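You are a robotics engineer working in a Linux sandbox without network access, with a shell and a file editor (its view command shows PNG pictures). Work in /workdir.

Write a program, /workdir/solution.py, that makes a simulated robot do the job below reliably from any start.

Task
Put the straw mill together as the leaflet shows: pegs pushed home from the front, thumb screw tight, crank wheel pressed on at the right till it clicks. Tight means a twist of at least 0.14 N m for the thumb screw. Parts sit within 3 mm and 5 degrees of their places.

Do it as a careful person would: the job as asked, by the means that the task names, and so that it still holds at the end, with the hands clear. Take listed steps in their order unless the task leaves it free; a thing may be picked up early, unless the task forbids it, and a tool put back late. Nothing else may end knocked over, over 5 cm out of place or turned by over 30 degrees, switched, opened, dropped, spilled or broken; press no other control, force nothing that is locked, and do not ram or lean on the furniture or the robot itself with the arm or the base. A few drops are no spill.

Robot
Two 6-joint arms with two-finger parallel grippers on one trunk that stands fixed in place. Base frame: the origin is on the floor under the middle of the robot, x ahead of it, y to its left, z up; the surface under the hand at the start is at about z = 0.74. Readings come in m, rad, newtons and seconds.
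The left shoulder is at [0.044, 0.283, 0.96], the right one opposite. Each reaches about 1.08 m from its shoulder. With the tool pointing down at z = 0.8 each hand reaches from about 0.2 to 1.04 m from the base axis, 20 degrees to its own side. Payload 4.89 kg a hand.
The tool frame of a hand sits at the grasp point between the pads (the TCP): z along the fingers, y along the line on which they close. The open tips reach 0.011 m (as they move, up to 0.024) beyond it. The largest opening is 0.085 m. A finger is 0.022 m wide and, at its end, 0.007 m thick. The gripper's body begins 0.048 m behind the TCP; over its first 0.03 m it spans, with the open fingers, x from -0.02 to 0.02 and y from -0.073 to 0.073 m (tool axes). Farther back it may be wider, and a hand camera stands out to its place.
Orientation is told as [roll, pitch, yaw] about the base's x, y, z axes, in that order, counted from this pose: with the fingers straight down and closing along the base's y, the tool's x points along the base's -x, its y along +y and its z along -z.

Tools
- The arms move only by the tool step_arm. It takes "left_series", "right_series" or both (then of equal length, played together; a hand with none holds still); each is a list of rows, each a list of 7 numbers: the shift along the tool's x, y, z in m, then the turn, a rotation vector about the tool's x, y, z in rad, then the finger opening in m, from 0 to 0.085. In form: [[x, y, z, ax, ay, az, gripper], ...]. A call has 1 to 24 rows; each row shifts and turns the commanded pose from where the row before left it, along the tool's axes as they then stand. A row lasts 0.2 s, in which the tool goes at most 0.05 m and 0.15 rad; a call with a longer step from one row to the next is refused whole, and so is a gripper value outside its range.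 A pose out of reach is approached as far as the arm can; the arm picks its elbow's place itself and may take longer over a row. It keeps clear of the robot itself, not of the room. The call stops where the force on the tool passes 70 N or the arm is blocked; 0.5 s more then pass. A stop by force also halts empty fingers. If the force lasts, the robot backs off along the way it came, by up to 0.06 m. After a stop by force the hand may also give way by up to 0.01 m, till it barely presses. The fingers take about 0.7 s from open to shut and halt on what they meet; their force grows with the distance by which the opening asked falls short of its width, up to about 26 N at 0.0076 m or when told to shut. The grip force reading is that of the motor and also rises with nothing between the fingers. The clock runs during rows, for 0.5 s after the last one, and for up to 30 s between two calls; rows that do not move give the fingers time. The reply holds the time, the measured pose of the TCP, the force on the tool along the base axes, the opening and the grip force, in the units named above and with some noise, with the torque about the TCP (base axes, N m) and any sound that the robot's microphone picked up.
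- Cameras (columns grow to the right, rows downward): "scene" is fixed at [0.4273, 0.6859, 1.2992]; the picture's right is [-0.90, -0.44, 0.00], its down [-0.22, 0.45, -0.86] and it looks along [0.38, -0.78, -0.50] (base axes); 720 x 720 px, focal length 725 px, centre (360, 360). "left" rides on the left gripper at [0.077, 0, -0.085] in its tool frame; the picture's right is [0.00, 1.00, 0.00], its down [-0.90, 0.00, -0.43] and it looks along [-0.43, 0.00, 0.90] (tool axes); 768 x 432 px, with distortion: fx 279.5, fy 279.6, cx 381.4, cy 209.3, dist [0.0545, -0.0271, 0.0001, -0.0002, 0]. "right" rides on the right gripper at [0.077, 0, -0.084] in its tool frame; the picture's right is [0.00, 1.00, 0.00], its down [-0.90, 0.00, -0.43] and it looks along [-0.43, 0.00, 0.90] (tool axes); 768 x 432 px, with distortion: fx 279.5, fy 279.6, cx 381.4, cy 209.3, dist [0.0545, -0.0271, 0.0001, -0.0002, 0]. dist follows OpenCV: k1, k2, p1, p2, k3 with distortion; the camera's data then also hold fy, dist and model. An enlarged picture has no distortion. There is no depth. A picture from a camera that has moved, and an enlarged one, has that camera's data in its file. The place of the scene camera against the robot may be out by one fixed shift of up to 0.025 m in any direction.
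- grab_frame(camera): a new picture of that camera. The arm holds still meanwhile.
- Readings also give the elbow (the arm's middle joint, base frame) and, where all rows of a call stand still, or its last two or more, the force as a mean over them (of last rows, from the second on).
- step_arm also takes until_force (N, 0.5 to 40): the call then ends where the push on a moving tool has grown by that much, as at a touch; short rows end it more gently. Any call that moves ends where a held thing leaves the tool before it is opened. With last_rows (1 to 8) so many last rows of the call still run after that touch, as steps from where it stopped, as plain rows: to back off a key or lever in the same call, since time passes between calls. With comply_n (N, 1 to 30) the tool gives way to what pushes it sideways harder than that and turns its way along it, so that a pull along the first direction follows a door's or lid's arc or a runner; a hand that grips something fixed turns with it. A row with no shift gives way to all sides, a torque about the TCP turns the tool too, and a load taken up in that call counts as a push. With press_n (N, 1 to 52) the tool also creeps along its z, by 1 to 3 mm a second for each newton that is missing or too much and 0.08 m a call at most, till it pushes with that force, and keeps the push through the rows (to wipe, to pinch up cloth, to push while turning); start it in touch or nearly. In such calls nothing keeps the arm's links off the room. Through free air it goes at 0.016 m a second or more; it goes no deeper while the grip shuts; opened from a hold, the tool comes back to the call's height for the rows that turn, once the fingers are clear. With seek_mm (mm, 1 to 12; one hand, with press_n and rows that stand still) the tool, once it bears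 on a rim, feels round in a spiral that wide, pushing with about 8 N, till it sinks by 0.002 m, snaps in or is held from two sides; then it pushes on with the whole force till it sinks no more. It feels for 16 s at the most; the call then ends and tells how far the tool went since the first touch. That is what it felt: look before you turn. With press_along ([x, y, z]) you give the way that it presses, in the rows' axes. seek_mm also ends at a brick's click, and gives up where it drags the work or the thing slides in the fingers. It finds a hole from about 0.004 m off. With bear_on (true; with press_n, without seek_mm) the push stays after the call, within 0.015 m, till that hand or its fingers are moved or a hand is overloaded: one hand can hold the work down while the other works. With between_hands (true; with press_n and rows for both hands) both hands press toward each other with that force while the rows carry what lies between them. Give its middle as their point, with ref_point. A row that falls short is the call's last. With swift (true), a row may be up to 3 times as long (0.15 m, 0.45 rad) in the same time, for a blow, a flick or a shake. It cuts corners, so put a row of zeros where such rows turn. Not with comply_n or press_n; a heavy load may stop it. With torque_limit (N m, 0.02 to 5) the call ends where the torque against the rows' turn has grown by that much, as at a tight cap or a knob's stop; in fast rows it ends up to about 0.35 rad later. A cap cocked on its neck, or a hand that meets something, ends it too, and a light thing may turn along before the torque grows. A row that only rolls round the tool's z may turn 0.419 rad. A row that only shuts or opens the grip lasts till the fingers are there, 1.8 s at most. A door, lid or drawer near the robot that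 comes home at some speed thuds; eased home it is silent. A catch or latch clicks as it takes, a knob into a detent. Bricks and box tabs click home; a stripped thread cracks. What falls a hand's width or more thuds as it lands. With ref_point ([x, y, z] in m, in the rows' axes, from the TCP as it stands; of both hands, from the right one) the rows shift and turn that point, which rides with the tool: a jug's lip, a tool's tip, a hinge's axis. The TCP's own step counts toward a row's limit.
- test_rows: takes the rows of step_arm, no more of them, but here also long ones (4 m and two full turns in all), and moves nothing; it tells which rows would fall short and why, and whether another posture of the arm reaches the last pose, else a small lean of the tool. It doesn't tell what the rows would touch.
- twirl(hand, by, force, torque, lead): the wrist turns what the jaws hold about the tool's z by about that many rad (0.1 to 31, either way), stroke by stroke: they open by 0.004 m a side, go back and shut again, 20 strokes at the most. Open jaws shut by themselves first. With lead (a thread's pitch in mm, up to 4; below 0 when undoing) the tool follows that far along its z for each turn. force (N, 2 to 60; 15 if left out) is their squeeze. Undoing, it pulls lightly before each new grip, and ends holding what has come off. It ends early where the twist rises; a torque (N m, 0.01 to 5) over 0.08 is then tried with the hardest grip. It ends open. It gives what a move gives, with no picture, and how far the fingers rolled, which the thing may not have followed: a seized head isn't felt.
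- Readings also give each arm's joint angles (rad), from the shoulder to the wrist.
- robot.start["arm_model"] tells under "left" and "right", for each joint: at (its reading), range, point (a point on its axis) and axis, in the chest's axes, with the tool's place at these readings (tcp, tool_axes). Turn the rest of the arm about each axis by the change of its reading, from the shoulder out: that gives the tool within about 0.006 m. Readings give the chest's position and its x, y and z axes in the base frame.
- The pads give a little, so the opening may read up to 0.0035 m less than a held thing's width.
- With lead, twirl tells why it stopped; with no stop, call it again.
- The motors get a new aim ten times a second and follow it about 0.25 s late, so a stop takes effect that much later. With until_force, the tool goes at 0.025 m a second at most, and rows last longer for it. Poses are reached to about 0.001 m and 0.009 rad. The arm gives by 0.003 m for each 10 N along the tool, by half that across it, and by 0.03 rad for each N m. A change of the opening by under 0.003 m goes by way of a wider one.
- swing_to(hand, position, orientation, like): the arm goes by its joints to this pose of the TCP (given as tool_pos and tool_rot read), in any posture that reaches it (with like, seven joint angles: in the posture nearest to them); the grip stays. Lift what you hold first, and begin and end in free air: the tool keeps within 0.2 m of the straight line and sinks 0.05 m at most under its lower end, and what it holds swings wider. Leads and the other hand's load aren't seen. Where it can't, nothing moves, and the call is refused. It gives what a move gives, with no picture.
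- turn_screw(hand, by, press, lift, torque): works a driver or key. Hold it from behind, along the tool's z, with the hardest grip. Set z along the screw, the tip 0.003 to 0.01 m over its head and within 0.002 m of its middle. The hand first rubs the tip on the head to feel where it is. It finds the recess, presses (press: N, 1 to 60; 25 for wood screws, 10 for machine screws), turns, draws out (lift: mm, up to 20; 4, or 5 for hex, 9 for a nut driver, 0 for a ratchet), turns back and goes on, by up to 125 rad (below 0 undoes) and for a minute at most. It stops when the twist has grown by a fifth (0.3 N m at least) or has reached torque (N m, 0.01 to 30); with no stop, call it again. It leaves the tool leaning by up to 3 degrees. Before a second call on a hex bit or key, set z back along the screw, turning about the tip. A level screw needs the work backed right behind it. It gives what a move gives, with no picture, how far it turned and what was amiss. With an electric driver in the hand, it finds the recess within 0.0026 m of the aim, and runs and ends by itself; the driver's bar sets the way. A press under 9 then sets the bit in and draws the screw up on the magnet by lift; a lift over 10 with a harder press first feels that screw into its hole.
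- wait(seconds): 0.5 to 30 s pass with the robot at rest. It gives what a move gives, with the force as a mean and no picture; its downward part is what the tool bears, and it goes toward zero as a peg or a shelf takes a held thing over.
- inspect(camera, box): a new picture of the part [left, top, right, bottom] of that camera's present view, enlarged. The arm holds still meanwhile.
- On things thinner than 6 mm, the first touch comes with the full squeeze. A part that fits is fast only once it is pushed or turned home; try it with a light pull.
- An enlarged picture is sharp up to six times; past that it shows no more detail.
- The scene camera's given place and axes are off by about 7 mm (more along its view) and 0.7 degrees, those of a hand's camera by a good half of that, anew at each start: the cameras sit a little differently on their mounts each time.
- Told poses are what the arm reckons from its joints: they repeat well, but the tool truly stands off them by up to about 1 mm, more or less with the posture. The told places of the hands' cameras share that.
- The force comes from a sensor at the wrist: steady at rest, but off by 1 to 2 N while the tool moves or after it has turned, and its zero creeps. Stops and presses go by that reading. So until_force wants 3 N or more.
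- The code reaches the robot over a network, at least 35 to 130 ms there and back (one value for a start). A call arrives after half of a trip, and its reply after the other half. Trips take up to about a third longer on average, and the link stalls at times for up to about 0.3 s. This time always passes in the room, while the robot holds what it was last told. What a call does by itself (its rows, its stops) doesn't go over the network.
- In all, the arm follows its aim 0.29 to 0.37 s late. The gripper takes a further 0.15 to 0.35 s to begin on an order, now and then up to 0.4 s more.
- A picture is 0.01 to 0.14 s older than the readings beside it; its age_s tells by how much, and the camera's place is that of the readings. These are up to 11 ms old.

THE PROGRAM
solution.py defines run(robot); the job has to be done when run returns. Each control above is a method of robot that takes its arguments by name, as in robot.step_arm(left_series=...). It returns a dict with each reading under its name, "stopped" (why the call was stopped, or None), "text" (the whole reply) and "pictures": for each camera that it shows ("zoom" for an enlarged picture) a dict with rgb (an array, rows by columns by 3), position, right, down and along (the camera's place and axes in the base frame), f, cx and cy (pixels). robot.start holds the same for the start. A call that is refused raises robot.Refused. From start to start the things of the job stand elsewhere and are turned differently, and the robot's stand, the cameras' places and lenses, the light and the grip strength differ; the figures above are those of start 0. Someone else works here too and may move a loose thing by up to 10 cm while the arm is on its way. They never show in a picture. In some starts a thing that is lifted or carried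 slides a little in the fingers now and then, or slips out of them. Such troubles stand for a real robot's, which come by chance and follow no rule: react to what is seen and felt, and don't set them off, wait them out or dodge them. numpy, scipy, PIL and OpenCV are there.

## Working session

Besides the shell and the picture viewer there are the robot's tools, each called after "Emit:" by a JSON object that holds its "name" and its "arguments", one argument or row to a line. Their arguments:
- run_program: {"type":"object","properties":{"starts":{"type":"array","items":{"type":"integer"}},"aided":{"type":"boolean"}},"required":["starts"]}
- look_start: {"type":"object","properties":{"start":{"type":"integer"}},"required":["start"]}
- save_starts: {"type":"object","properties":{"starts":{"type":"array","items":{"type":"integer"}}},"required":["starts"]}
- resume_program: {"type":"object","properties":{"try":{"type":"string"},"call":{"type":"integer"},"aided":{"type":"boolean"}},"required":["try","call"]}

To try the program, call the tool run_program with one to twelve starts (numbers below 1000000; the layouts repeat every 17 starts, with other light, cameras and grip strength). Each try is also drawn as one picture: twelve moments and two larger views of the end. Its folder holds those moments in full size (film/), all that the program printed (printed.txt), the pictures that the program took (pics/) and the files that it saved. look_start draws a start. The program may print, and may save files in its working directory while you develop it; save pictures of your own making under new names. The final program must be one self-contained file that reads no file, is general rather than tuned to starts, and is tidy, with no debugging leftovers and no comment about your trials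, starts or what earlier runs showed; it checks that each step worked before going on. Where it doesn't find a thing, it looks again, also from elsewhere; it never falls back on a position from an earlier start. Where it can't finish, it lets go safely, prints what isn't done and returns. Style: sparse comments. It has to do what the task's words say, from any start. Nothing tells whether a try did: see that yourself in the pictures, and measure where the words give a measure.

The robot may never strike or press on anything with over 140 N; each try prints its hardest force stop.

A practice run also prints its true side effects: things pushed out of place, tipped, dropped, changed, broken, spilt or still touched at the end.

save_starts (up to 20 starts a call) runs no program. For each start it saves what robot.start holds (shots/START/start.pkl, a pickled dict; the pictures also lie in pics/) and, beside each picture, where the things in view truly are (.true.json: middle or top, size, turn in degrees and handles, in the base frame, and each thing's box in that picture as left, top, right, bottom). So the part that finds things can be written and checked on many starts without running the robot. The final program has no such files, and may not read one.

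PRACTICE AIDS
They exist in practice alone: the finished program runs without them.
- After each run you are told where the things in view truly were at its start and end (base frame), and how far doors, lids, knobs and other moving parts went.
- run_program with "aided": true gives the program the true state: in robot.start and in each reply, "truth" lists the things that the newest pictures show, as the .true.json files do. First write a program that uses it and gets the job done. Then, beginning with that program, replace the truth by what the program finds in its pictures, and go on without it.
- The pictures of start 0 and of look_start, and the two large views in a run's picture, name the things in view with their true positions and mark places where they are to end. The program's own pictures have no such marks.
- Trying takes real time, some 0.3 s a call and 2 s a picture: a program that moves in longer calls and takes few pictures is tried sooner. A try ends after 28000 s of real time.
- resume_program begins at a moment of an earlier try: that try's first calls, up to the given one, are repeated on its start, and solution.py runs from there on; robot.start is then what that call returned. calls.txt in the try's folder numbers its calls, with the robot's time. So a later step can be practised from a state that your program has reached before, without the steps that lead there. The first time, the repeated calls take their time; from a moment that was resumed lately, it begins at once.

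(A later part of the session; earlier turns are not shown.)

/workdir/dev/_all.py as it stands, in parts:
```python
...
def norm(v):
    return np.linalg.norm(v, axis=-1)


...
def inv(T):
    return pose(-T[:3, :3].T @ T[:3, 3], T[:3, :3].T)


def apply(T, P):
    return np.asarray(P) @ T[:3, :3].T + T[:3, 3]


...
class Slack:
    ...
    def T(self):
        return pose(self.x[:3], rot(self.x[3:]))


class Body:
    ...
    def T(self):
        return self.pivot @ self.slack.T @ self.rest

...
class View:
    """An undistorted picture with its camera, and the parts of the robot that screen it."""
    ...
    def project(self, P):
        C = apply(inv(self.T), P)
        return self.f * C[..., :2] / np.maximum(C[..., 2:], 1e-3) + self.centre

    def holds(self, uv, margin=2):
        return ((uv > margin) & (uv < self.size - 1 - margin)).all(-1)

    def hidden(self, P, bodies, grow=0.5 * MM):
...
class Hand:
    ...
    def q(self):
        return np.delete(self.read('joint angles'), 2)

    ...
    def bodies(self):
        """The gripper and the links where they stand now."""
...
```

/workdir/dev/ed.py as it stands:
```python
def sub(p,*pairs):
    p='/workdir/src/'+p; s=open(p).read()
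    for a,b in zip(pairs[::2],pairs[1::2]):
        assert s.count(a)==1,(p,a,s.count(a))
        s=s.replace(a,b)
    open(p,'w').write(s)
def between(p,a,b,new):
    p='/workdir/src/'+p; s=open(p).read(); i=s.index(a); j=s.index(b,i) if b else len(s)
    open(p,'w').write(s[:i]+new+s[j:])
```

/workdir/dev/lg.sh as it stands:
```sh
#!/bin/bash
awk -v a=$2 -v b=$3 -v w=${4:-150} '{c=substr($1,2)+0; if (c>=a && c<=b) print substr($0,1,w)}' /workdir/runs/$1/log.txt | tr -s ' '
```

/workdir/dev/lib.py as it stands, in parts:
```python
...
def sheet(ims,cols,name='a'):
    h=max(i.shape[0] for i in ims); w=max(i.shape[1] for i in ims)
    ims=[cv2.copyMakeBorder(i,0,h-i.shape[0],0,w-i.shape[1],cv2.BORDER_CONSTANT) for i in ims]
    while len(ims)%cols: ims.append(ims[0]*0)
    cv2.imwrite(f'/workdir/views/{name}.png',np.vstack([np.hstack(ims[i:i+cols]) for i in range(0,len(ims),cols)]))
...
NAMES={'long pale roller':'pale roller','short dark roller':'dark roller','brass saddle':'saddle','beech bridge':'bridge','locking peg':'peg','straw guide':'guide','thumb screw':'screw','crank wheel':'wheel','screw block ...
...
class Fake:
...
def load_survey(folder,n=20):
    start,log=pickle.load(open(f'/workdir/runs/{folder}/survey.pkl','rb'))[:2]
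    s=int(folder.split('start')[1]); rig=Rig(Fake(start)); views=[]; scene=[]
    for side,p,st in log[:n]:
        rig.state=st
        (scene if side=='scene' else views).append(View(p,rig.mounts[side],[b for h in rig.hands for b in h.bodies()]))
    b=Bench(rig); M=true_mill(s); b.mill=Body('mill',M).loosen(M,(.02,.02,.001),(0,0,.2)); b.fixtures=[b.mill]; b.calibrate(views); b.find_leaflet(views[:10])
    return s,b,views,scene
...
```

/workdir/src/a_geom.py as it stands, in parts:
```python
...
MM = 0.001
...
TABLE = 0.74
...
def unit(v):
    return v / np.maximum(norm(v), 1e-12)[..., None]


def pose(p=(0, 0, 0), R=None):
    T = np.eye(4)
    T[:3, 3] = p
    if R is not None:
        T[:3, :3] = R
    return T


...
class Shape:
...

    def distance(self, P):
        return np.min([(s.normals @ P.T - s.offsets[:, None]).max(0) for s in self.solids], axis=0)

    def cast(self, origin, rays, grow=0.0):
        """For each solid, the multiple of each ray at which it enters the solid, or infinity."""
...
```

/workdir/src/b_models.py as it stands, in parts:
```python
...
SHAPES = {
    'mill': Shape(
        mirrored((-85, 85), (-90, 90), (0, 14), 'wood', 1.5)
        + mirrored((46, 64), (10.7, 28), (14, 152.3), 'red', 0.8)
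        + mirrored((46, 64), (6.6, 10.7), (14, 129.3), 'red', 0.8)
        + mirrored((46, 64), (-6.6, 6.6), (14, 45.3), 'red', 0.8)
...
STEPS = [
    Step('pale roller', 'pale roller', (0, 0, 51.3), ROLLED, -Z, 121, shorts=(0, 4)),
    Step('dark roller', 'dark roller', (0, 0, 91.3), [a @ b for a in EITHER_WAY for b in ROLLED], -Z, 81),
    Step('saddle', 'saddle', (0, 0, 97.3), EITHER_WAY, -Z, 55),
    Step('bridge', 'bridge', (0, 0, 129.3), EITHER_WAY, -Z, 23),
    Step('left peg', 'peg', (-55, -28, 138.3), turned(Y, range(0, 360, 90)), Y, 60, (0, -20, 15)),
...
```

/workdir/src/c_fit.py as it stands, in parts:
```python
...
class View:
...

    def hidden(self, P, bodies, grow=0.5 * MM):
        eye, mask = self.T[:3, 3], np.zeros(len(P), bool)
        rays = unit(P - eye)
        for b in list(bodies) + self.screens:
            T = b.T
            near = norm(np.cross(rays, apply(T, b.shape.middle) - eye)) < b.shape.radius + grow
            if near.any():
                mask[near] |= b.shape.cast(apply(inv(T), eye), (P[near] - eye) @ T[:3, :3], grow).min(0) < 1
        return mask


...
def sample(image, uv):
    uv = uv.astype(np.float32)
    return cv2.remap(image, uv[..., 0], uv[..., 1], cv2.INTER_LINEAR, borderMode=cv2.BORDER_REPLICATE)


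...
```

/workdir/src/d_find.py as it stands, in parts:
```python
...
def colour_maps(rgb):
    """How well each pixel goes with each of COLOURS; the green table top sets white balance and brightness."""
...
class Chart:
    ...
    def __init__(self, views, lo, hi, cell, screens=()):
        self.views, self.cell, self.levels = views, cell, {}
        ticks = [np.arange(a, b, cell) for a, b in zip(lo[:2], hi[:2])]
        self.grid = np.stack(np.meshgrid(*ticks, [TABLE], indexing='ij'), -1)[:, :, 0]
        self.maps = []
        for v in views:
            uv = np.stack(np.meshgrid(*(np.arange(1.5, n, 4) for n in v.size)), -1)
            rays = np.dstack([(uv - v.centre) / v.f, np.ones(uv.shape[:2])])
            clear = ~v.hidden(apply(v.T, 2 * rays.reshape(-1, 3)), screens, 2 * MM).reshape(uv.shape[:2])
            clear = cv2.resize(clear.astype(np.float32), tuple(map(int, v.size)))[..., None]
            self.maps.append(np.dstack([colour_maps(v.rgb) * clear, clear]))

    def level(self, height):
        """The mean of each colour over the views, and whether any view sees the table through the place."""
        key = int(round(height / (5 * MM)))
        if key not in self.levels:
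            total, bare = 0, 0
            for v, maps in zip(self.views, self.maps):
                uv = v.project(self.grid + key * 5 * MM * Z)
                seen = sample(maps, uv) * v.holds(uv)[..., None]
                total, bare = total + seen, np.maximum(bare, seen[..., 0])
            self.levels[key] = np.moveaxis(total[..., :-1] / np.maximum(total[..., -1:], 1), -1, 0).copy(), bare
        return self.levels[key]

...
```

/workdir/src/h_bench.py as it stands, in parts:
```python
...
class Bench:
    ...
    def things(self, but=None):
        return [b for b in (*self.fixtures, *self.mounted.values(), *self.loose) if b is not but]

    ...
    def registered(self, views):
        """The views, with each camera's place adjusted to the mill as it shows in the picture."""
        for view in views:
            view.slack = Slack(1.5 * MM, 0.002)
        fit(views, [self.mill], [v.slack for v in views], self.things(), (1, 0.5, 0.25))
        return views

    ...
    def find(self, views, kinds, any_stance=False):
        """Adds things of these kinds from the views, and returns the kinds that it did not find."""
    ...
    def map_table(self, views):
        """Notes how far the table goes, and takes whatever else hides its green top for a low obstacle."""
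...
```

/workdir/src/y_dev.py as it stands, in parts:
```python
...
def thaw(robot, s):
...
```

Emit:
{"name": "run_program", "arguments": {
  "starts": [34,35,36,37,38,39,40,41,42,44,45,46],
  "aided": true
}}

```text
start 34: the program ran to its end; ended at 327 s after 148 calls; force stops 0; side effects: none; picture: runs/022_start34/film.png
truly, at the start (base frame, m): long pale roller middle [0.915, 0.178, 0.765], turned 81.0 degrees; short dark roller middle [0.995, 0.167, 0.765], turned 71.0 degrees; brass saddle middle [0.795, 0.348, 0.753], turned 6.0 degrees; beech bridge middle [0.97, -0.178, 0.749], turned -105.0 degrees; locking peg middle [0.748, -0.169, 0.749], turned -120.0 degrees; straw guide middle [0.673, 0.018, 0.75], turned 63.0 degrees; locking peg middle [0.748, -0.262, 0.749], turned -79.0 degrees; straw guide middle [0.708, 0.216, 0.75], turned 54.0 degrees; thumb screw middle [0.854, -0.309, 0.762], turned 88.0 degrees; crank wheel middle [0.745, -0.356, 0.76], turned 71.0 degrees; screw block middle [0.82, -0.35, 0.752], turned -90.0 degrees
truly, at the end (base frame, m): long pale roller middle [0.84, -0.041, 0.792], turned 0.0 degrees; short dark roller middle [0.84, -0.031, 0.831], turned 0.0 degrees; brass saddle middle [0.974, 0.198, 0.761], turned 103.0 degrees; beech bridge middle [0.975, -0.188, 0.749], turned -103.0 degrees; locking peg middle [0.748, -0.169, 0.749], turned -120.0 degrees; straw guide middle [0.673, 0.018, 0.75], turned 63.0 degrees; locking peg middle [0.748, -0.262, 0.749], turned -79.0 degrees; straw guide middle [0.708, 0.216, 0.75], turned 54.0 degrees; thumb screw middle [0.854, -0.309, 0.762], turned 88.0 degrees; crank wheel middle [0.745, -0.356, 0.76], turned 71.0 degrees; screw block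 middle [0.82, -0.35, 0.752], turned -90.0 degrees; straw mill leaflet middle [1.162, -0.04, 0.873], turned -89.0 degrees; roller rest middle [0.956, 0.177, 0.745], turned -104.0 degrees; dark pressure bar middle [0.894, -0.605, 0.749], turned -90.0 degrees
the bridge slipped out of the fingers

start 35: the program ran to its end; ended at 442 s after 214 calls; force stops 0; side effects: none; picture: runs/022_start35/film.png
truly, at the start (base frame, m): long pale roller middle [0.803, 0.136, 0.765], turned 100.0 degrees; short dark roller middle [0.882, 0.152, 0.765], turned 91.0 degrees; brass saddle middle [0.97, 0.299, 0.753], turned -54.0 degrees; beech bridge middle [0.976, -0.217, 0.749], turned 49.0 degrees; locking peg middle [0.738, -0.249, 0.749], turned -104.0 degrees; straw guide middle [0.801, 0.291, 0.75], turned -139.0 degrees; locking peg middle [0.788, -0.321, 0.749], turned -111.0 degrees; straw guide middle [0.989, -0.018, 0.75], turned 81.0 degrees; thumb screw middle [0.811, -0.401, 0.762], turned -63.0 degrees; crank wheel middle [0.705, -0.423, 0.76], turned -34.0 degrees; screw block middle [0.808, -0.432, 0.752], turned -115.0 degrees; roller rest middle [0.842, 0.148, 0.745], turned -85.0 degrees
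truly, at the end (base frame, m): long pale roller middle [0.84, -0.09, 0.792], turned -180.0 degrees; short dark roller middle [0.898, 0.033, 0.76], turned -91.0 degrees; brass saddle middle [0.84, -0.08, 0.81], turned -90.0 degrees; beech bridge middle [0.843, -0.081, 0.897], turned 92.0 degrees; locking peg middle [0.738, -0.249, 0.749], turned -104.0 degrees; straw guide middle [0.801, 0.291, 0.75], turned -139.0 degrees; locking peg middle [0.788, -0.321, 0.749], turned -111.0 degrees; straw guide middle [0.989, -0.018, 0.75], turned 81.0 degrees; thumb screw middle [0.811, -0.401, 0.762], turned -63.0 degrees; crank wheel middle [0.705, -0.423, 0.76], turned -34.0 degrees; roller rest middle [0.842, 0.148, 0.745], turned -85.0 degrees; straw mill leaflet middle [1.163, -0.076, 0.873], turned -86.0 degrees

start 36: the program ran to its end; ended at 228 s after 101 calls; force stops 0; side effects: none; picture: runs/022_start36/film.png
truly, at the start (base frame, m): long pale roller middle [0.824, 0.19, 0.765], turned 78.0 degrees; short dark roller middle [0.904, 0.175, 0.765], turned 68.0 degrees; brass saddle middle [0.69, 0.048, 0.753], turned 2.0 degrees; beech bridge middle [0.681, -0.484, 0.749], turned 179.0 degrees; locking peg middle [0.879, -0.239, 0.749], turned 84.0 degrees; straw guide middle [0.713, 0.222, 0.75], turned -73.0 degrees; locking peg middle [0.697, -0.301, 0.749], turned -63.0 degrees; straw guide middle [0.854, 0.34, 0.75], turned -15.0 degrees; thumb screw middle [0.804, -0.36, 0.766], turned -150.0 degrees; crank wheel middle [0.718, -0.41, 0.76], turned -75.0 degrees; screw block middle [0.804, -0.36, 0.752], turned -60.0 degrees; beaded caul middle [0.71, -0.655, 0.747], turned -90.0 degrees
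truly, at the end (base frame, m): long pale roller middle [0.84, -0.09, 0.792], turned 0.0 degrees; short dark roller middle [0.84, -0.08, 0.832], turned 0.0 degrees; brass saddle middle [0.696, 0.089, 0.753], turned -15.0 degrees; beech bridge middle [0.681, -0.484, 0.749], turned 179.0 degrees; locking peg middle [0.879, -0.239, 0.749], turned 84.0 degrees; straw guide middle [0.713, 0.222, 0.75], turned -73.0 degrees; locking peg middle [0.697, -0.301, 0.749], turned -63.0 degrees; straw guide middle [0.854, 0.34, 0.75], turned -15.0 degrees; thumb screw middle [0.804, -0.36, 0.766], turned -150.0 degrees; crank wheel middle [0.718, -0.41, 0.76], turned -75.0 degrees; roller rest middle [0.865, 0.187, 0.745], turned -108.0 degrees; straw mill leaflet middle [1.055, -0.148, 0.873], turned -85.0 degrees; screw block middle [0.804, -0.36, 0.752], turned -60.0 degrees
the saddle slipped out of the fingers

start 37: the program ran to its end; ended at 599 s after 294 calls; force stops 0; side effects: none; picture: runs/022_start37/film.png
truly, at the start (base frame, m): long pale roller middle [0.885, 0.123, 0.765], turned 110.0 degrees; short dark roller middle [0.96, 0.152, 0.765], turned 100.0 degrees; brass saddle middle [0.765, -0.047, 0.753], turned 60.0 degrees; beech bridge middle [1.086, -0.463, 0.749], turned 138.0 degrees; locking peg middle [0.78, -0.281, 0.749], turned 100.0 degrees; straw guide middle [0.723, 0.09, 0.75], turned 179.0 degrees; locking peg middle [0.966, -0.372, 0.749], turned -87.0 degrees; straw guide middle [0.954, 0.288, 0.75], turned 41.0 degrees; thumb screw middle [0.92, -0.301, 0.762], turned 100.0 degrees; crank wheel middle [0.797, -0.42, 0.76], turned -93.0 degrees
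truly, at the end (base frame, m): long pale roller middle [0.89, -0.139, 0.792], turned 180.0 degrees; short dark roller middle [0.889, -0.13, 0.831], turned 0.0 degrees; brass saddle middle [0.89, -0.13, 0.85], turned -90.0 degrees; beech bridge middle [0.89, -0.13, 0.878], turned -90.0 degrees; locking peg middle [0.753, -0.113, 0.749], turned 85.0 degrees; straw guide middle [0.723, 0.09, 0.75], turned 179.0 degrees; locking peg middle [0.775, -0.249, 0.749], turned 90.0 degrees; straw guide middle [0.954, 0.288, 0.75], turned 41.0 degrees; thumb screw middle [0.681, -0.191, 0.762], turned 46.0 degrees; crank wheel middle [0.797, -0.42, 0.76], turned -93.0 degrees; straw mill leaflet middle [1.133, -0.003, 0.873], turned -90.0 degrees; roller rest middle [0.925, 0.143, 0.745], turned -75.0 degrees

start 38: the program ran to its end; ended at 320 s after 147 calls; force stops 0; side effects: none; picture: runs/022_start38/film.png
truly, at the start (base frame, m): long pale roller middle [0.935, 0.153, 0.765], turned 62.0 degrees; short dark roller middle [1.006, 0.117, 0.765], turned 52.0 degrees; brass saddle middle [0.798, 0.093, 0.753], turned -36.0 degrees; beech bridge middle [0.721, -0.126, 0.749], turned 123.0 degrees; locking peg middle [0.772, -0.238, 0.749], turned -75.0 degrees; straw guide middle [0.773, 0.236, 0.75], turned 25.0 degrees; locking peg middle [0.945, -0.223, 0.749], turned -88.0 degrees; straw guide middle [0.878, 0.329, 0.75], turned -2.0 degrees; thumb screw middle [0.883, -0.425, 0.766], turned -165.0 degrees; crank wheel middle [0.791, -0.463, 0.76], turned -41.0 degrees
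truly, at the end (base frame, m): 
the fingers met something on the way to the bridge

start 39: the program ran to its end; ended at 496 s after 235 calls; force stops 0; side effects: none; picture: runs/022_start39/film.png
truly, at the start (base frame, m): long pale roller middle [0.824, 0.121, 0.765], turned 89.0 degrees; short dark roller middle [0.904, 0.12, 0.765], turned 79.0 degrees; brass saddle middle [0.704, 0.134, 0.753], turned 27.0 degrees; beech bridge middle [0.93, -0.424, 0.749], turned 115.0 degrees; locking peg middle [0.835, -0.288, 0.749], turned 52.0 degrees; straw guide middle [1.01, 0.108, 0.75], turned -71.0 degrees; locking peg middle [0.698, -0.339, 0.749], turned -96.0 degrees; straw guide middle [0.682, 0.232, 0.75], turned 129.0 degrees; thumb screw middle [0.817, -0.416, 0.762], turned 45.0 degrees; crank wheel middle [0.712, -0.408, 0.76], turned -118.0 degrees; roller rest middle [0.864, 0.125, 0.745], turned -97.0 degrees
truly, at the end (base frame, m): long pale roller middle [0.84, -0.139, 0.792], turned -180.0 degrees; short dark roller middle [0.84, -0.13, 0.832], turned 0.0 degrees; brass saddle middle [0.71, 0.026, 0.749], turned 146.0 degrees; beech bridge middle [0.837, -0.133, 0.897], turned -92.0 degrees; locking peg middle [0.752, -0.081, 0.757], turned -109.0 degrees; straw guide middle [1.01, 0.108, 0.75], turned -71.0 degrees; locking peg middle [0.698, -0.339, 0.749], turned -96.0 degrees; straw guide middle [0.682, 0.232, 0.75], turned 129.0 degrees; thumb screw middle [0.817, -0.416, 0.762], turned 45.0 degrees; crank wheel middle [0.712, -0.408, 0.76], turned -118.0 degrees; roller rest middle [0.864, 0.125, 0.745], turned -97.0 degrees; straw mill leaflet middle [1.14, -0.172, 0.873], turned -94.0 degrees; screw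 block middle [0.82, -0.448, 0.752], turned -111.0 degrees

start 40: the program ran to its end; ended at 929 s after 395 calls; force stops 0; side effects: none; picture: runs/022_start40/film.png
truly, at the start (base frame, m): long pale roller middle [0.836, 0.151, 0.765], turned 79.0 degrees; short dark roller middle [0.916, 0.137, 0.765], turned 69.0 degrees; brass saddle middle [0.727, -0.028, 0.753], turned 105.0 degrees; beech bridge middle [1.06, -0.437, 0.749], turned -122.0 degrees; locking peg middle [0.726, -0.215, 0.749], turned 79.0 degrees; straw guide middle [1.05, 0.108, 0.75], turned -74.0 degrees; locking peg middle [0.749, -0.341, 0.749], turned -106.0 degrees; straw guide middle [0.71, 0.176, 0.75], turned 25.0 degrees; thumb screw middle [0.894, -0.409, 0.766], turned -176.0 degrees; crank wheel middle [0.769, -0.435, 0.76], turned -20.0 degrees
truly, at the end (base frame, m): long pale roller middle [0.89, -0.139, 0.792], turned 180.0 degrees; short dark roller middle [0.889, -0.13, 0.832], turned 0.0 degrees; brass saddle middle [0.89, -0.131, 0.85], turned -90.0 degrees; beech bridge middle [0.89, -0.131, 0.878], turned -90.0 degrees; locking peg middle [0.88, -0.185, 0.878], turned -90.0 degrees; straw guide middle [0.687, -0.123, 0.75], turned -121.0 degrees; locking peg middle [0.88, -0.075, 0.878], turned -90.0 degrees; straw guide middle [1.065, -0.066, 0.75], turned 106.0 degrees; thumb screw middle [0.89, -0.131, 0.886], turned 99.0 degrees; crank wheel middle [0.817, -0.339, 0.76], turned -93.0 degrees; screw block middle [0.894, -0.409, 0.752], turned -86.0 degrees; beaded caul middle [0.852, -0.705, 0.747], turned -90.0 degrees; beaded caul middle [0.76, -0.705, 0.747], turned -90.0 degrees; dark pressure bar middle [0.944, -0.705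, 0.749], turned -90.0 degrees; straw mill leaflet middle [1.217, -0.044, 0.873], turned -93.0 degrees
right peg: the peg slipped out of the fingers
the wheel slipped out of the fingers

start 41: the program ran to its end; ended at 457 s after 214 calls; force stops 0; side effects: none; picture: runs/022_start41/film.png
truly, at the start (base frame, m): long pale roller middle [0.845, 0.181, 0.765], turned 115.0 degrees; short dark roller middle [0.918, 0.215, 0.765], turned 105.0 degrees; brass saddle middle [0.688, 0.106, 0.753], turned -144.0 degrees; beech bridge middle [0.655, -0.258, 0.749], turned -72.0 degrees; locking peg middle [0.846, -0.238, 0.749], turned -67.0 degrees; straw guide middle [0.814, 0.316, 0.75], turned 106.0 degrees; locking peg middle [0.859, -0.299, 0.749], turned -81.0 degrees; straw guide middle [0.965, 0.057, 0.75], turned 13.0 degrees; thumb screw middle [0.853, -0.375, 0.762], turned 138.0 degrees; crank wheel middle [0.755, -0.367, 0.76], turned -94.0 degrees; screw block middle [0.866, -0.407, 0.752], turned -101.0 degrees
truly, at the end (base frame, m): long pale roller middle [0.84, -0.09, 0.792], turned 0.0 degrees; short dark roller middle [0.84, -0.081, 0.831], turned 180.0 degrees; brass saddle middle [0.642, 0.041, 0.749], turned -87.0 degrees; beech bridge middle [0.834, -0.085, 0.901], turned 95.0 degrees; locking peg middle [0.846, -0.238, 0.749], turned -67.0 degrees; straw guide middle [0.814, 0.316, 0.75], turned 106.0 degrees; locking peg middle [0.859, -0.299, 0.749], turned -81.0 degrees; straw guide middle [0.965, 0.057, 0.75], turned 13.0 degrees; thumb screw middle [0.853, -0.375, 0.762], turned 138.0 degrees; crank wheel middle [0.755, -0.367, 0.76], turned -94.0 degrees; roller rest middle [0.879, 0.202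, 0.745], turned -71.0 degrees; straw mill leaflet middle [1.126, -0.067, 0.873], turned -89.0 degrees

start 42: the program ran to its end; ended at 1049 s after 459 calls; force stops 0; side effects: mill guide2 on the floor; picture: runs/022_start42/film.png
truly, at the start (base frame, m): long pale roller middle [0.78, 0.192, 0.765], turned 64.0 degrees; short dark roller middle [0.853, 0.158, 0.765], turned 55.0 degrees; brass saddle middle [0.739, 0.008, 0.753], turned 103.0 degrees; beech bridge middle [0.957, -0.228, 0.749], turned 102.0 degrees; locking peg middle [0.715, -0.104, 0.749], turned 72.0 degrees; straw guide middle [0.76, 0.337, 0.75], turned -140.0 degrees; locking peg middle [0.839, -0.172, 0.749], turned -105.0 degrees; straw guide middle [0.954, 0.27, 0.75], turned 98.0 degrees; thumb screw middle [0.9, -0.382, 0.762], turned -136.0 degrees; crank wheel middle [0.808, -0.351, 0.76], turned -66.0 degrees; screw block middle [0.927, -0.358, 0.752], turned -78.0 degrees; beaded caul middle [0.76, -0.605, 0.747], turned -90.0 degrees; roller rest middle [0.819, 0.179, 0.745], turned -121.0 degrees
truly, at the end (base frame, m): long pale roller middle [0.89, -0.04, 0.792], turned 0.0 degrees; short dark roller middle [0.891, -0.03, 0.832], turned 0.0 degrees; brass saddle middle [0.89, -0.03, 0.85], turned -90.0 degrees; beech bridge middle [0.89, -0.031, 0.878], turned -90.0 degrees; locking peg middle [0.88, -0.085, 0.878], turned -91.0 degrees; straw guide middle [0.946, -0.03, 0.804], turned 89.0 degrees; locking peg middle [0.879, 0.025, 0.878], turned 100.0 degrees; straw guide middle [0.555, 0.693, 0.01], turned -69.0 degrees; thumb screw middle [0.89, -0.031, 0.886], turned 154.0 degrees; crank wheel middle [0.79, -0.141, 0.767],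 turned 54.0 degrees; roller rest middle [0.819, 0.179, 0.745], turned -121.0 degrees; straw mill leaflet middle [1.193, -0.025, 0.873], turned -89.0 degrees
back guide: the back guide has shifted too far in the fingers

start 44: the program ran to its end; ended at 449 s after 215 calls; force stops 0; side effects: none; picture: runs/022_start44/film.png
truly, at the start (base frame, m): long pale roller middle [0.765, 0.111, 0.765], turned 122.0 degrees; short dark roller middle [0.832, 0.155, 0.765], turned 112.0 degrees; brass saddle middle [0.672, -0.04, 0.753], turned -34.0 degrees; beech bridge middle [0.957, -0.281, 0.749], turned -106.0 degrees; locking peg middle [0.666, -0.131, 0.749], turned 62.0 degrees; straw guide middle [0.808, 0.271, 0.75], turned -92.0 degrees; locking peg middle [0.859, -0.241, 0.749], turned -96.0 degrees; straw guide middle [0.65, 0.183, 0.75], turned 63.0 degrees; thumb screw middle [0.884, -0.4, 0.762], turned -46.0 degrees; crank wheel middle [0.679, -0.338, 0.76], turned -121.0 degrees; roller rest middle [0.796, 0.137, 0.745], turned -63.0 degrees
truly, at the end (base frame, m): long pale roller middle [0.84, -0.089, 0.792], turned 180.0 degrees; short dark roller middle [0.84, -0.08, 0.832], turned 180.0 degrees; brass saddle middle [0.679, 0.014, 0.749], turned 66.0 degrees; beech bridge middle [0.946, -0.216, 0.749], turned -88.0 degrees; locking peg middle [0.666, -0.131, 0.749], turned 62.0 degrees; straw guide middle [0.808, 0.271, 0.75], turned -92.0 degrees; locking peg middle [0.85, -0.245, 0.749], turned -99.0 degrees; straw guide middle [0.65, 0.183, 0.75], turned 63.0 degrees; thumb screw middle [0.884, -0.4, 0.762], turned -46.0 degrees; crank wheel middle [0.679, -0.338, 0.76], turned -121.0 degrees; roller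 rest middle [0.797, 0.138, 0.745], turned -63.0 degrees; straw mill leaflet middle [1.147, -0.156, 0.873], turned -94.0 degrees

start 45: the program did not end by itself; ended at 85 s after 44 calls; force stops 0; side effects: none; picture: runs/022_start45/film.png
truly, at the start (base frame, m): long pale roller middle [0.814, 0.238, 0.765], turned 97.0 degrees; short dark roller middle [0.893, 0.249, 0.765], turned 87.0 degrees; brass saddle middle [0.913, 0.076, 0.753], turned 167.0 degrees; beech bridge middle [0.934, -0.394, 0.749], turned -154.0 degrees; locking peg middle [0.891, -0.15, 0.749], turned -95.0 degrees; straw guide middle [0.706, 0.066, 0.75], turned -114.0 degrees; locking peg middle [0.746, -0.2, 0.749], turned -93.0 degrees; straw guide middle [0.871, 0.379, 0.75], turned -11.0 degrees; thumb screw middle [0.899, -0.265, 0.766], turned -179.0 degrees; crank wheel middle [0.763, -0.292, 0.76], turned -99.0 degrees; beaded caul middle [0.76, -0.605, 0.747], turned -90.0 degrees; screw block middle [0.899, -0.265, 0.752], turned -89.0 degrees
truly, at the end (base frame, m): long pale roller middle [0.814, 0.238, 0.765], turned 97.0 degrees; short dark roller middle [0.893, 0.249, 0.765], turned 87.0 degrees; brass saddle middle [0.913, 0.076, 0.753], turned 167.0 degrees; beech bridge middle [0.934, -0.394, 0.749], turned -154.0 degrees; locking peg middle [0.891, -0.15, 0.749], turned -95.0 degrees; straw guide middle [0.706, 0.066, 0.75], turned -114.0 degrees; locking peg middle [0.746, -0.2, 0.749], turned -93.0 degrees; straw guide middle [0.871, 0.379, 0.75], turned -11.0 degrees; thumb screw middle [0.899, -0.265, 0.766], turned -179.0 degrees; crank wheel middle [0.763, -0.292, 0.76], turned -99.0 degrees; straw mill leaflet middle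 [1.116, -0.044, 0.873], turned -87.0 degrees; roller rest middle [0.853, 0.248, 0.745], turned -89.0 degrees; screw block middle [0.899, -0.265, 0.752], turned -89.0 degrees

start 46: the program ran to its end; ended at 486 s after 239 calls; force stops 0; side effects: mill saddle on the floor; picture: runs/022_start46/film.png
truly, at the start (base frame, m): long pale roller middle [0.744, 0.239, 0.765], turned 81.0 degrees; short dark roller middle [0.824, 0.228, 0.765], turned 71.0 degrees; brass saddle middle [0.686, 0.114, 0.753], turned -11.0 degrees; beech bridge middle [0.951, -0.26, 0.749], turned 109.0 degrees; locking peg middle [0.682, -0.083, 0.749], turned 142.0 degrees; straw guide middle [0.647, 0.211, 0.75], turned -95.0 degrees; locking peg middle [0.789, -0.184, 0.749], turned -63.0 degrees; straw guide middle [1.004, 0.305, 0.75], turned 152.0 degrees; thumb screw middle [0.704, -0.271, 0.762], turned -122.0 degrees; crank wheel middle [0.712, -0.377, 0.76], turned -119.0 degrees
truly, at the end (base frame, m): long pale roller middle [0.84, -0.039, 0.792], turned 0.0 degrees; short dark roller middle [0.84, -0.03, 0.832], turned 0.0 degrees; brass saddle middle [0.584, 0.011, 0.013], turned 63.0 degrees; beech bridge middle [0.998, -0.176, 0.749], turned 162.0 degrees; locking peg middle [0.751, 0.028, 0.757], turned -36.0 degrees; straw guide middle [0.647, 0.211, 0.75], turned -95.0 degrees; locking peg middle [0.789, -0.184, 0.749], turned -63.0 degrees; straw guide middle [1.004, 0.305, 0.75], turned 152.0 degrees; thumb screw middle [0.704, -0.271, 0.762], turned -122.0 degrees; crank wheel middle [0.712, -0.377, 0.76], turned -119.0 degrees; roller rest middle [0.785, 0.238, 0.745], turned -105.0 degrees; straw mill leaflet middle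 [1.172, -0.037, 0.873], turned -88.0 degrees; beaded caul middle [0.71, -0.605, 0.747], turned -90.0 degrees; screw block middle [0.82, -0.35, 0.752], turned -90.0 degrees
```

```bash
cd /workdir; tail -15 runs/022_start45/printed.txt; tail -5 runs/022_start45/log.txt; dev/lg.sh 022_start38 125 150 | tail -6;  grep -B7 "shifted too far" runs/022_start42/log.txt | cut -c1-190 | tr -s ' '
```

```text
[27] scene (0.90 1178) [13.8 10.5 -9.4 -2.5 10.6  5. ]
[27] leaflet [1.57, 1.5, 0.8, 0.88, 1.27, 1.1] [ 1. -0.]
[44] calib (0.97 8824) 8 [889.5 -29.5 738.5] [ 1.6 -3.5 -2.5  3.4  9.4 -1.8] [-5.6 -0.2  3.7 -2.4  0.8  4.1]
[140] plan bridge right 1.00 seat 0.00 [ 6.9 0. 28. ] 32.00 0.00
[144] refit bridge (1.00 221) [ 0.3 -0.9 0.1 0.6 0.2 1.1]
[144] top 88.40 61.50
[147] GIVEN UP the fingers met something on the way to the bridge
[299] down [-0.1 -0.5 0.4] [0.6 0.5 1. ]
[302] refit guide (0.97 347) [-0.3 -1.1 0. -0.2 -3.2 11.5]
[302] plan back guide right 11.16 seat 0.01 [ 0. 10.7 34.9] 54.00 0.00
[306] refit guide (0.98 347) [-0.5 0.3 -0.1 -6.1 -0.8 -2. ]
[309] closed 54.10 39.10 [0.1 0.2 0.3] [-0. -0.2 -0.1]
[311] sight guide (0.83 321) [-0.1 0.1 -0.3] [ 2.2 -2.1 1.5]
[315] sight guide (0.00 0) (1.00 50) [-0. -0.1 1.9] [ -2.4 -75.2 -2.4] mill (0.00 0) (0.97 315) [-0.2 -0.2 -0.1]
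[315] SETBACK the back guide has shifted too far in the fingers
```

```bash
cd /workdir; ls -la runs/022_start45/ | head -20; tail -3 runs/022_start45/calls.txt | cut -c1-200; free -m; nproc; cd dev; cat > mem.py <<'E'
from lib import *
import lib,resource
lib.note=lambda *a:None
m=lambda: resource.getrusage(resource.RUSAGE_SELF).ru_maxrss//1024
s,b,views,scene=load_survey('020_start28'); print(m()); t=time.time()
b.find(views[:10],[st.kind for st in STEPS]+['block']); print(m(),time.time()-t); b.map_table(views[:10]); print(m())
E
python mem.py
```

```text
total 1240
drwxr-xr-x  4 agent agent    4096 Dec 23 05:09 .
drwxr-xr-x 63 agent agent    4096 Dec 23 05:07 ..
-rw-r--r--  1 agent agent     803 Jan  1  1970 calls.txt
drwxr-xr-x  2 agent agent    4096 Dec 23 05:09 film
-rw-r--r--  1 agent agent 1117735 Jan  1  1970 film.png
-rw-r--r--  1 agent agent     221 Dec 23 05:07 log.txt
drwxr-xr-x  2 agent agent    4096 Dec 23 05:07 pics
-rw-r--r--  1 agent agent       0 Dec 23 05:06 printed.txt
-rw-r--r--  1 agent agent   21523 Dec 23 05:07 replies.txt
-rw-r--r--  1 agent agent  101639 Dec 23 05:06 solution.py
42 81.1 s inspect
43 85.0 s step_arm
44 85.1 s inspect
               total        used        free      shared  buff/cache   available
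Mem:            3984         375        2987          13         856        3609
Swap:              0           0           0
2
474
474 14.960227966308594
474
```

```bash
cd /workdir/dev; cat >> lib.py <<'E'
def drops(pattern='022_*'):
    for d in sorted(glob.glob(f'/workdir/runs/{pattern}/drops.pkl')):
        D=pickle.load(open(d,'rb'))
        if not D: continue
        pics=pickle.load(open(d.replace('drops','survey'),'rb'))[1]
        for j,(kind,held,n,m,e,s) in enumerate(D):
            job=thaw(Fake(None),s); rig=job.rig; views=[]
            for cam,p,st in pics[n:e]:
                rig.state=st; views.append(View(p,rig.mounts[cam],[b for h in rig.hands for b in h.bodies()]))
            tr={}
            for cam,p,st in pics[n:e]:
                for t in st['truth'] if isinstance(st['truth'],list) else st['truth']['things']: tr[t['name'],tuple(np.round(t['centre'],2))]=t
            known=[b.middle for b in job.bench.things() if b.kind==kind]
            tr=[t for t in tr.values() if NAMES.get(t['name'])==kind and all(norm(np.array(t['centre'])-k)>.008 for k in known)]
            yield d.split('/')[-2][9:]+'abc'[j],kind,np.array(held),job,views[:m-n],views[m-n:-1],views[-1],tr
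E
cat > d1.py <<'E'
from lib import *
ims=[]
for name,kind,held,job,wide,close,scene,tr in drops():
    print(name,kind,len(wide),len(close),[((apply(inv(job.bench.mill.T),t['centre'])*1000).round().tolist(),t['tilt']) for t in tr], (apply(inv(job.bench.mill.T),held[:3,3])*1000).round())
    if not tr: continue
    c=np.array(tr[-1]['centre'])
    vs=[v for v in wide+close+[scene] if v.holds(v.project(c),40) and not v.hidden(c[None]+.01*Z,job.bench.things())[0]] or [scene]
    v=max(vs,key=lambda v:v.f/norm(v.T[:3,3]-c)); r=int(.1*v.f/norm(v.T[:3,3]-c))
    im=cv2.resize(cv2.getRectSubPix(v.rgb[:,:,::-1].astype(np.uint8),(2*r,2*r),tuple(v.project(c))),(200,200),interpolation=cv2.INTER_AREA); cv2.putText(im,name+kind,(3,14),0,.5,(0,255,255),1); ims.append(im)
sheet(ims,7)
E
python d1.py
```

```text
34a saddle 8 9 [([-229.0, 133.0, 22.0], 164)] [-72.  -9. 180.]
35a dark roller 8 9 [([-112.0, 58.0, 20.0], 90)] [-112.   21.  256.]
35b saddle 8 9 [([1.0, -0.0, 70.0], 0)] [  0.   0. 177.]
35c bridge 8 9 [([2.0, 3.0, 157.0], 40)] [  4.   4. 180.]
37a peg 8 9 [([60.0, -117.0, 43.0], 90)] [ 57. -49. 189.]
37b peg 8 9 [([-16.0, -138.0, 10.0], 90), ([120.0, -116.0, 10.0], 90)] [  55. -113.  153.]
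37c screw 8 9 [([61.0, -210.0, 23.0], 180)] [ 51.   9. 180.]
38a saddle 8 9 [([-16.0, -124.0, 13.0], 180)] [-30. -17. 178.]
39a saddle 8 9 [([-157.0, -129.0, 8.0], 72)] [-80. -39. 180.]
39b bridge 8 9 [([2.0, -2.0, 156.0], 40)] [ -0.   0. 176.]
39c peg 8 9 [([-50.0, -87.0, 16.0], 13)] [-21. -87. 188.]
40a guide 8 9 [([-64.0, 175.0, 10.0], 0)] [ -0.  57. 112.]
40b guide 8 9 [([-7.0, -203.0, 10.0], 180), ([-64.0, 175.0, 10.0], 0)] [  1. -81. 177.]
41a dark roller 8 9 [([1.0, 1.0, 91.0], 90)] [ -3.   0. 255.]
41b saddle 8 9 [([-121.0, -197.0, 9.0], 72)] [-85. -70. 180.]
41c bridge 8 9 [([5.0, -5.0, 161.0], 0)] [  5.  -6. 181.]
42a guide 8 9 [([-724.0, -335.0, -730.0], 0)] [-70. -47. 179.]
42b wheel 8 9 [([110.0, -100.0, 27.0], 16)] [106.  -8.  67.]
44a dark roller 8 9 [([-1.0, -1.0, 92.0], 90)] [-11.  -0. 256.]
44b saddle 8 9 [([-94.0, -162.0, 10.0], 72)] [-10. -41. 180.]
44c bridge 8 9 [([135.0, 105.0, 10.0], 180)] [118.  70. 181.]
46a saddle 8 9 [([-42.0, -255.0, -727.0], 180)] [-32. -42. 180.]
46b bridge 8 9 [([145.0, 159.0, 9.0], 180)] [ 66.  35. 232.]
46c peg 8 9 [([-59.0, -88.0, 17.0], 90)] [ -53. -113.  151.]
```

View /workdir/views/a.png

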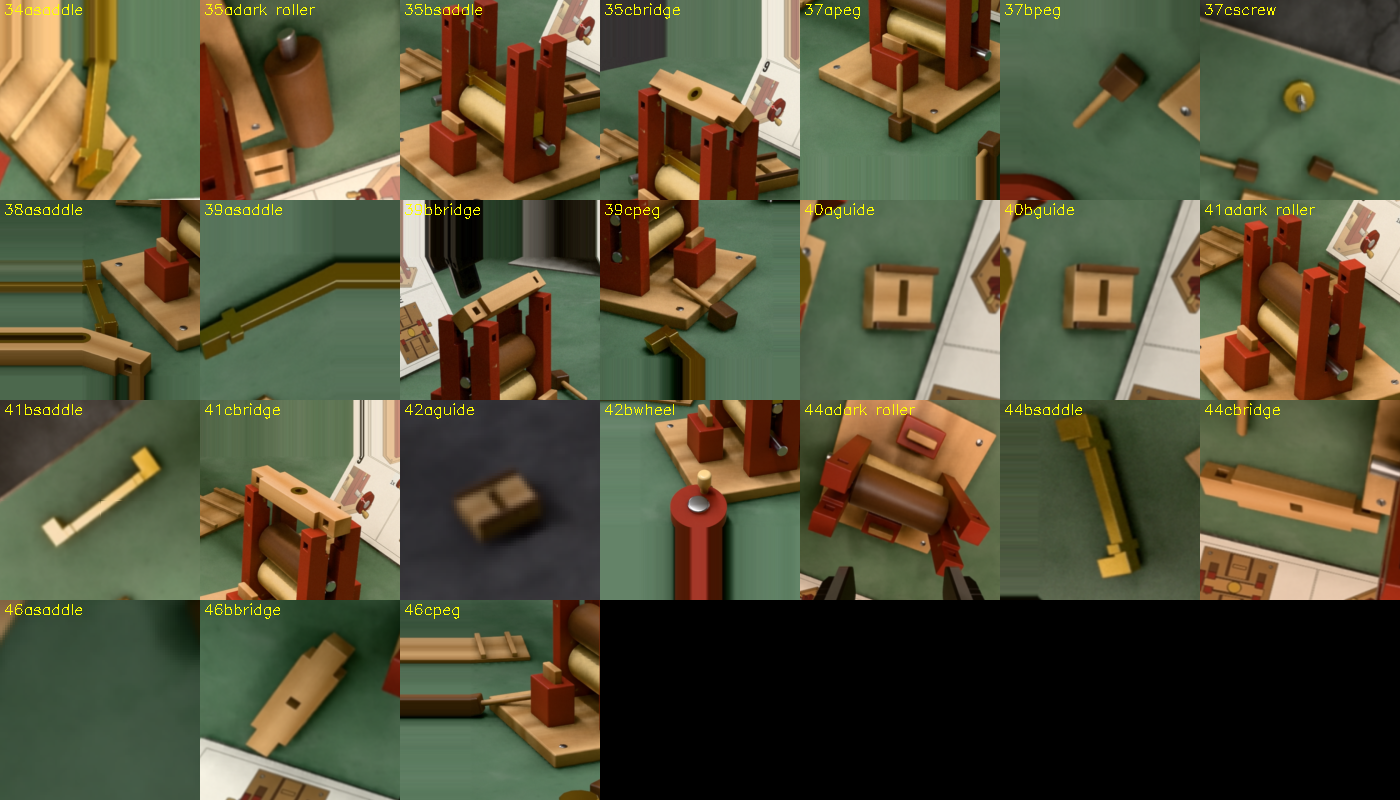

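```bash
cd /workdir/dev; python - <<'E'
from ed import *
sub('a_geom.py',"""    def distance(self, P):
        return np.min([(s.normals @ P.T - s.offsets[:, None]).max(0) for s in self.solids], axis=0)
""","""    def distances(self, P):
        return np.array([(s.normals @ P.T - s.offsets[:, None]).max(0) for s in self.solids])

    def distance(self, P):
        return self.distances(P).min(0)
""")
sub('c_fit.py',"""    def hidden(self, P, bodies, grow=0.5 * MM):
        eye, mask = self.T[:3, 3], np.zeros(len(P), bool)
        rays = unit(P - eye)
        for b in list(bodies) + self.screens:
            T = b.T
            near = norm(np.cross(rays, apply(T, b.shape.middle) - eye)) < b.shape.radius + grow
            if near.any():
                mask[near] |= b.shape.cast(apply(inv(T), eye), (P[near] - eye) @ T[:3, :3], grow).min(0) < 1
        return mask
""","""    def hits(self, P, bodies, grow):
        \"\"\"For each body: the sight lines to the points that pass near it, and where they meet its solids.\"\"\"
        eye = self.T[:3, 3]
        rays = unit(P - eye)
        for b in list(bodies) + self.screens:
            T = b.T
            near = np.flatnonzero(norm(np.cross(rays, apply(T, b.shape.middle) - eye)) < b.shape.radius + grow)
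            if len(near):
                yield b, near, b.shape.cast(apply(inv(T), eye), (P[near] - eye) @ T[:3, :3], grow)

    def hidden(self, P, bodies):
        mask = np.zeros(len(P), bool)
        for _, near, hits in self.hits(P, bodies, 0.5 * MM):
            mask[near] |= hits.min(0) < 1
        return mask

    def render(self, bodies, grow):
        \"\"\"The depth and the name of the colour that the bodies would show, in a coarse picture.\"\"\"
        uv = np.stack(np.meshgrid(*(np.arange(1.5, n, 4) for n in self.size)), -1)
        P = apply(self.T, np.dstack([(uv - self.centre) / self.f, np.ones(uv.shape[:2])]).reshape(-1, 3))
        depth, colour = np.full(len(P), 9, np.float32), np.full(len(P), 'green')
        for b, near, hits in self.hits(P, bodies, grow):
            front = hits.min(0) < depth[near]
            depth[near[front]] = hits.min(0)[front]
            colour[near[front]] = np.array([s.colour for s in b.shape.solids])[hits.argmin(0)[front]]
        return depth.reshape(uv.shape[:2]), colour.reshape(uv.shape[:2])

    def enlarged(self, coarse):
        return cv2.resize(coarse.astype(np.float32), tuple(map(int, self.size)), interpolation=cv2.INTER_NEAREST)
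""")
between('d_find.py',"            uv = np.stack(np.meshgrid(*(np.arange(1.5","\n    def level","""            clear = v.enlarged(v.render(screens, 2 * MM)[0] > 2)[..., None]
            self.maps.append(np.uint8(255 * np.dstack([colour_maps(v.rgb) * clear, clear])))
""")
sub('d_find.py',"seen = sample(maps, uv) * v.holds(uv)[..., None]","seen = sample(maps, uv) * v.holds(uv)[..., None] / np.float32(255)")
open('/workdir/src/d_find.py','a').write('''

class Volume:
    """For a part that may have fallen any way: how well the pictures go with its colours in each cell of space."""
    CELL, HEIGHT, LOW = 3 * MM, 0.21, 0.085

    def __init__(self, views, lo, hi, known, shape):
        self.shape, self.origin = shape, np.r_[lo[:2], TABLE - self.CELL]
        self.colours = sorted({s.colour for s in shape.solids})
        size = (np.r_[(hi - lo)[:2], self.HEIGHT] / self.CELL).astype(int)
        x, y, z = (o + k * self.CELL for o, k in zip(self.origin, np.indices(size, sparse=True)))
        mill = known[0].middle
        cells = np.int16(np.argwhere((z > TABLE) & ((z < TABLE + self.LOW) | (np.hypot(x - mill[0], y - mill[1]) < 0.13))))
        total = np.zeros((len(cells), len(self.colours) + 1), np.float32)
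        for view in views:
            maps = self.evidence(view, known)
            for k in np.array_split(np.arange(len(cells)), len(cells) // 30000 + 1):
                P = self.origin + cells[k] * self.CELL
                uv = view.project(P)
                seen = sample(maps, uv[None])[0]
                visible = view.holds(uv) & (apply(inv(view.T), P)[:, 2] < seen[:, -1])
                total[k] += np.c_[seen[:, :-1], visible] * visible[:, None]
            hopeful = total[:, :-1].max(1) > -4
            cells, total = cells[hopeful], total[hopeful]
        P, gain = self.origin + cells * self.CELL, total[:, :-1] / (total[:, -1:] + 1)
        for b in known:
            near = np.flatnonzero(norm(P - b.middle) < b.shape.radius)
            gain[near[b.shape.distance(apply(inv(b.T), P[near])) < -MM]] = -1
        self.field = np.full((*size, len(self.colours)), -1, np.float16)
        self.field[tuple(cells.T)] = np.maximum(gain, -1)
        self.field[:, :, 1] = -0.2
        self.seeds = P[gain.max(1) > 0.3]

    def search(self, starts, count):
        """Lets a swarm of poses climb to where the part fills such cells and a shell round it does not."""
        rng, shape = np.random.default_rng(len(self.seeds)), self.shape
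        P = rng.uniform(shape.lo - 8 * MM, shape.hi + 8 * MM, (9000, 3))
        gap = shape.distance(P)
        P = np.vstack([P[(gap > -3 * MM) & (gap < -MM)][:80], P[(gap > 4 * MM) & (gap < 7 * MM)][:60]])
        colour = np.array([self.colours.index(s.colour) for s in shape.solids])[shape.distances(P).argmin(0)]

        def score(places, turns):
            W = (P - shape.middle) @ turns.as_matrix().transpose(0, 2, 1) + places[:, None]
            cells = np.clip(((W - self.origin) / self.CELL + 0.5).astype(int), 0, np.array(self.field.shape[:3]) - 1)
            gain = self.field[(*np.moveaxis(cells, -1, 0), colour)].astype(np.float32)
            return gain[:, :80].mean(1) - 0.6 * gain[:, 80:].clip(0).mean(1)

        if not len(self.seeds):
            return []
        places = np.vstack([rng.choice(self.seeds, 12000)] + [apply(T, shape.middle) for T in starts])
        turns = np.vstack([rng.normal(size=(12000, 4))] + [Rotation.from_matrix(T[:3, :3]).as_quat() for T in starts])
        best = score(places, Rotation.from_quat(turns))
        for step, rounds, rivals in ((12 * MM, 25, 60), (7 * MM, 40, 20), (4 * MM, 50, 8), (2 * MM, 50, 4)):
            for _ in range(rounds):
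                moved = places + rng.normal(0, step / 2, places.shape)
                swung = Rotation.from_quat(turns) * Rotation.from_rotvec(rng.normal(0, step / 2, places.shape) / reach(shape))
                scores = score(moved, swung)
                k = scores > best
                places[k], turns[k], best[k] = moved[k], swung.as_quat()[k], scores[k]
            k = leaders(places, best, rivals)[:rivals * 40]
            places, turns, best = places[k], turns[k], best[k]
        poses = [pose(p, R) @ pose(-shape.middle) for p, R in zip(places, Rotation.from_quat(turns).as_matrix())]
        return list(zip(best, poses))[:count]


def reach(shape):
    half = (shape.hi - shape.lo) / 2
    return np.sqrt(half @ half - half ** 2)


def leaders(places, scores, count):
    """The indices of the few best in each small region, the best first."""
    taken, kept = collections.Counter(), []
    for k in np.argsort(-scores):
        region = tuple(places[k] // 0.04)
        taken[region] += 1
        if taken[region] <= count:
            kept.append(k)
    return kept
''')
E
cat > d2.py <<'E'
from lib import *
import resource
for name,kind,held,job,wide,close,scene,tr in drops(sys.argv[1]):
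    b=job.bench; t=time.time(); views=wide+b.registered(close)
    c=apply(b.mill.T, list(itertools.product((-0.56, 0.56), (-0.34, 0.34), (0,))))
    V=Volume(views,c.min(0),c.max(0),b.things(),SHAPES[kind]); t1=time.time()
    F=V.search([],24); t2=time.time()
    err=[min(norm(apply(T,SHAPES[kind].middle)-q['centre']) for q in tr)*1000 for s,T in F]
    print(name,kind,len(V.seeds),f'{t1-t:.0f}s {t2-t1:.0f}s',' '.join(f'{s:.2f}/{e:.0f}' for (s,T),e in list(zip(F,err))[:10]),flush=True)
print(resource.getrusage(resource.RUSAGE_SELF).ru_maxrss//1024)
E
export OMP_NUM_THREADS=1 OPENBLAS_NUM_THREADS=1; python d2.py '022_start3*' > o1.txt 2>&1 & python d2.py '022_start4*' > o2.txt 2>&1; wait; cat o1.txt o2.txt
```

```text
Traceback (most recent call last):
  File "/workdir/dev/d2.py", line 6, in <module>
    V=Volume(views,c.min(0),c.max(0),b.things(),SHAPES[kind]); t1=time.time()
  File "/workdir/dev/_all.py", line 681, in __init__
    maps = self.evidence(view, known)
           ^^^^^^^^^^^^^
AttributeError: 'Volume' object has no attribute 'evidence'
Traceback (most recent call last):
  File "/workdir/dev/d2.py", line 6, in <module>
    V=Volume(views,c.min(0),c.max(0),b.things(),SHAPES[kind]); t1=time.time()
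  File "/workdir/dev/_all.py", line 681, in __init__
    maps = self.evidence(view, known)
           ^^^^^^^^^^^^^
AttributeError: 'Volume' object has no attribute 'evidence'
```

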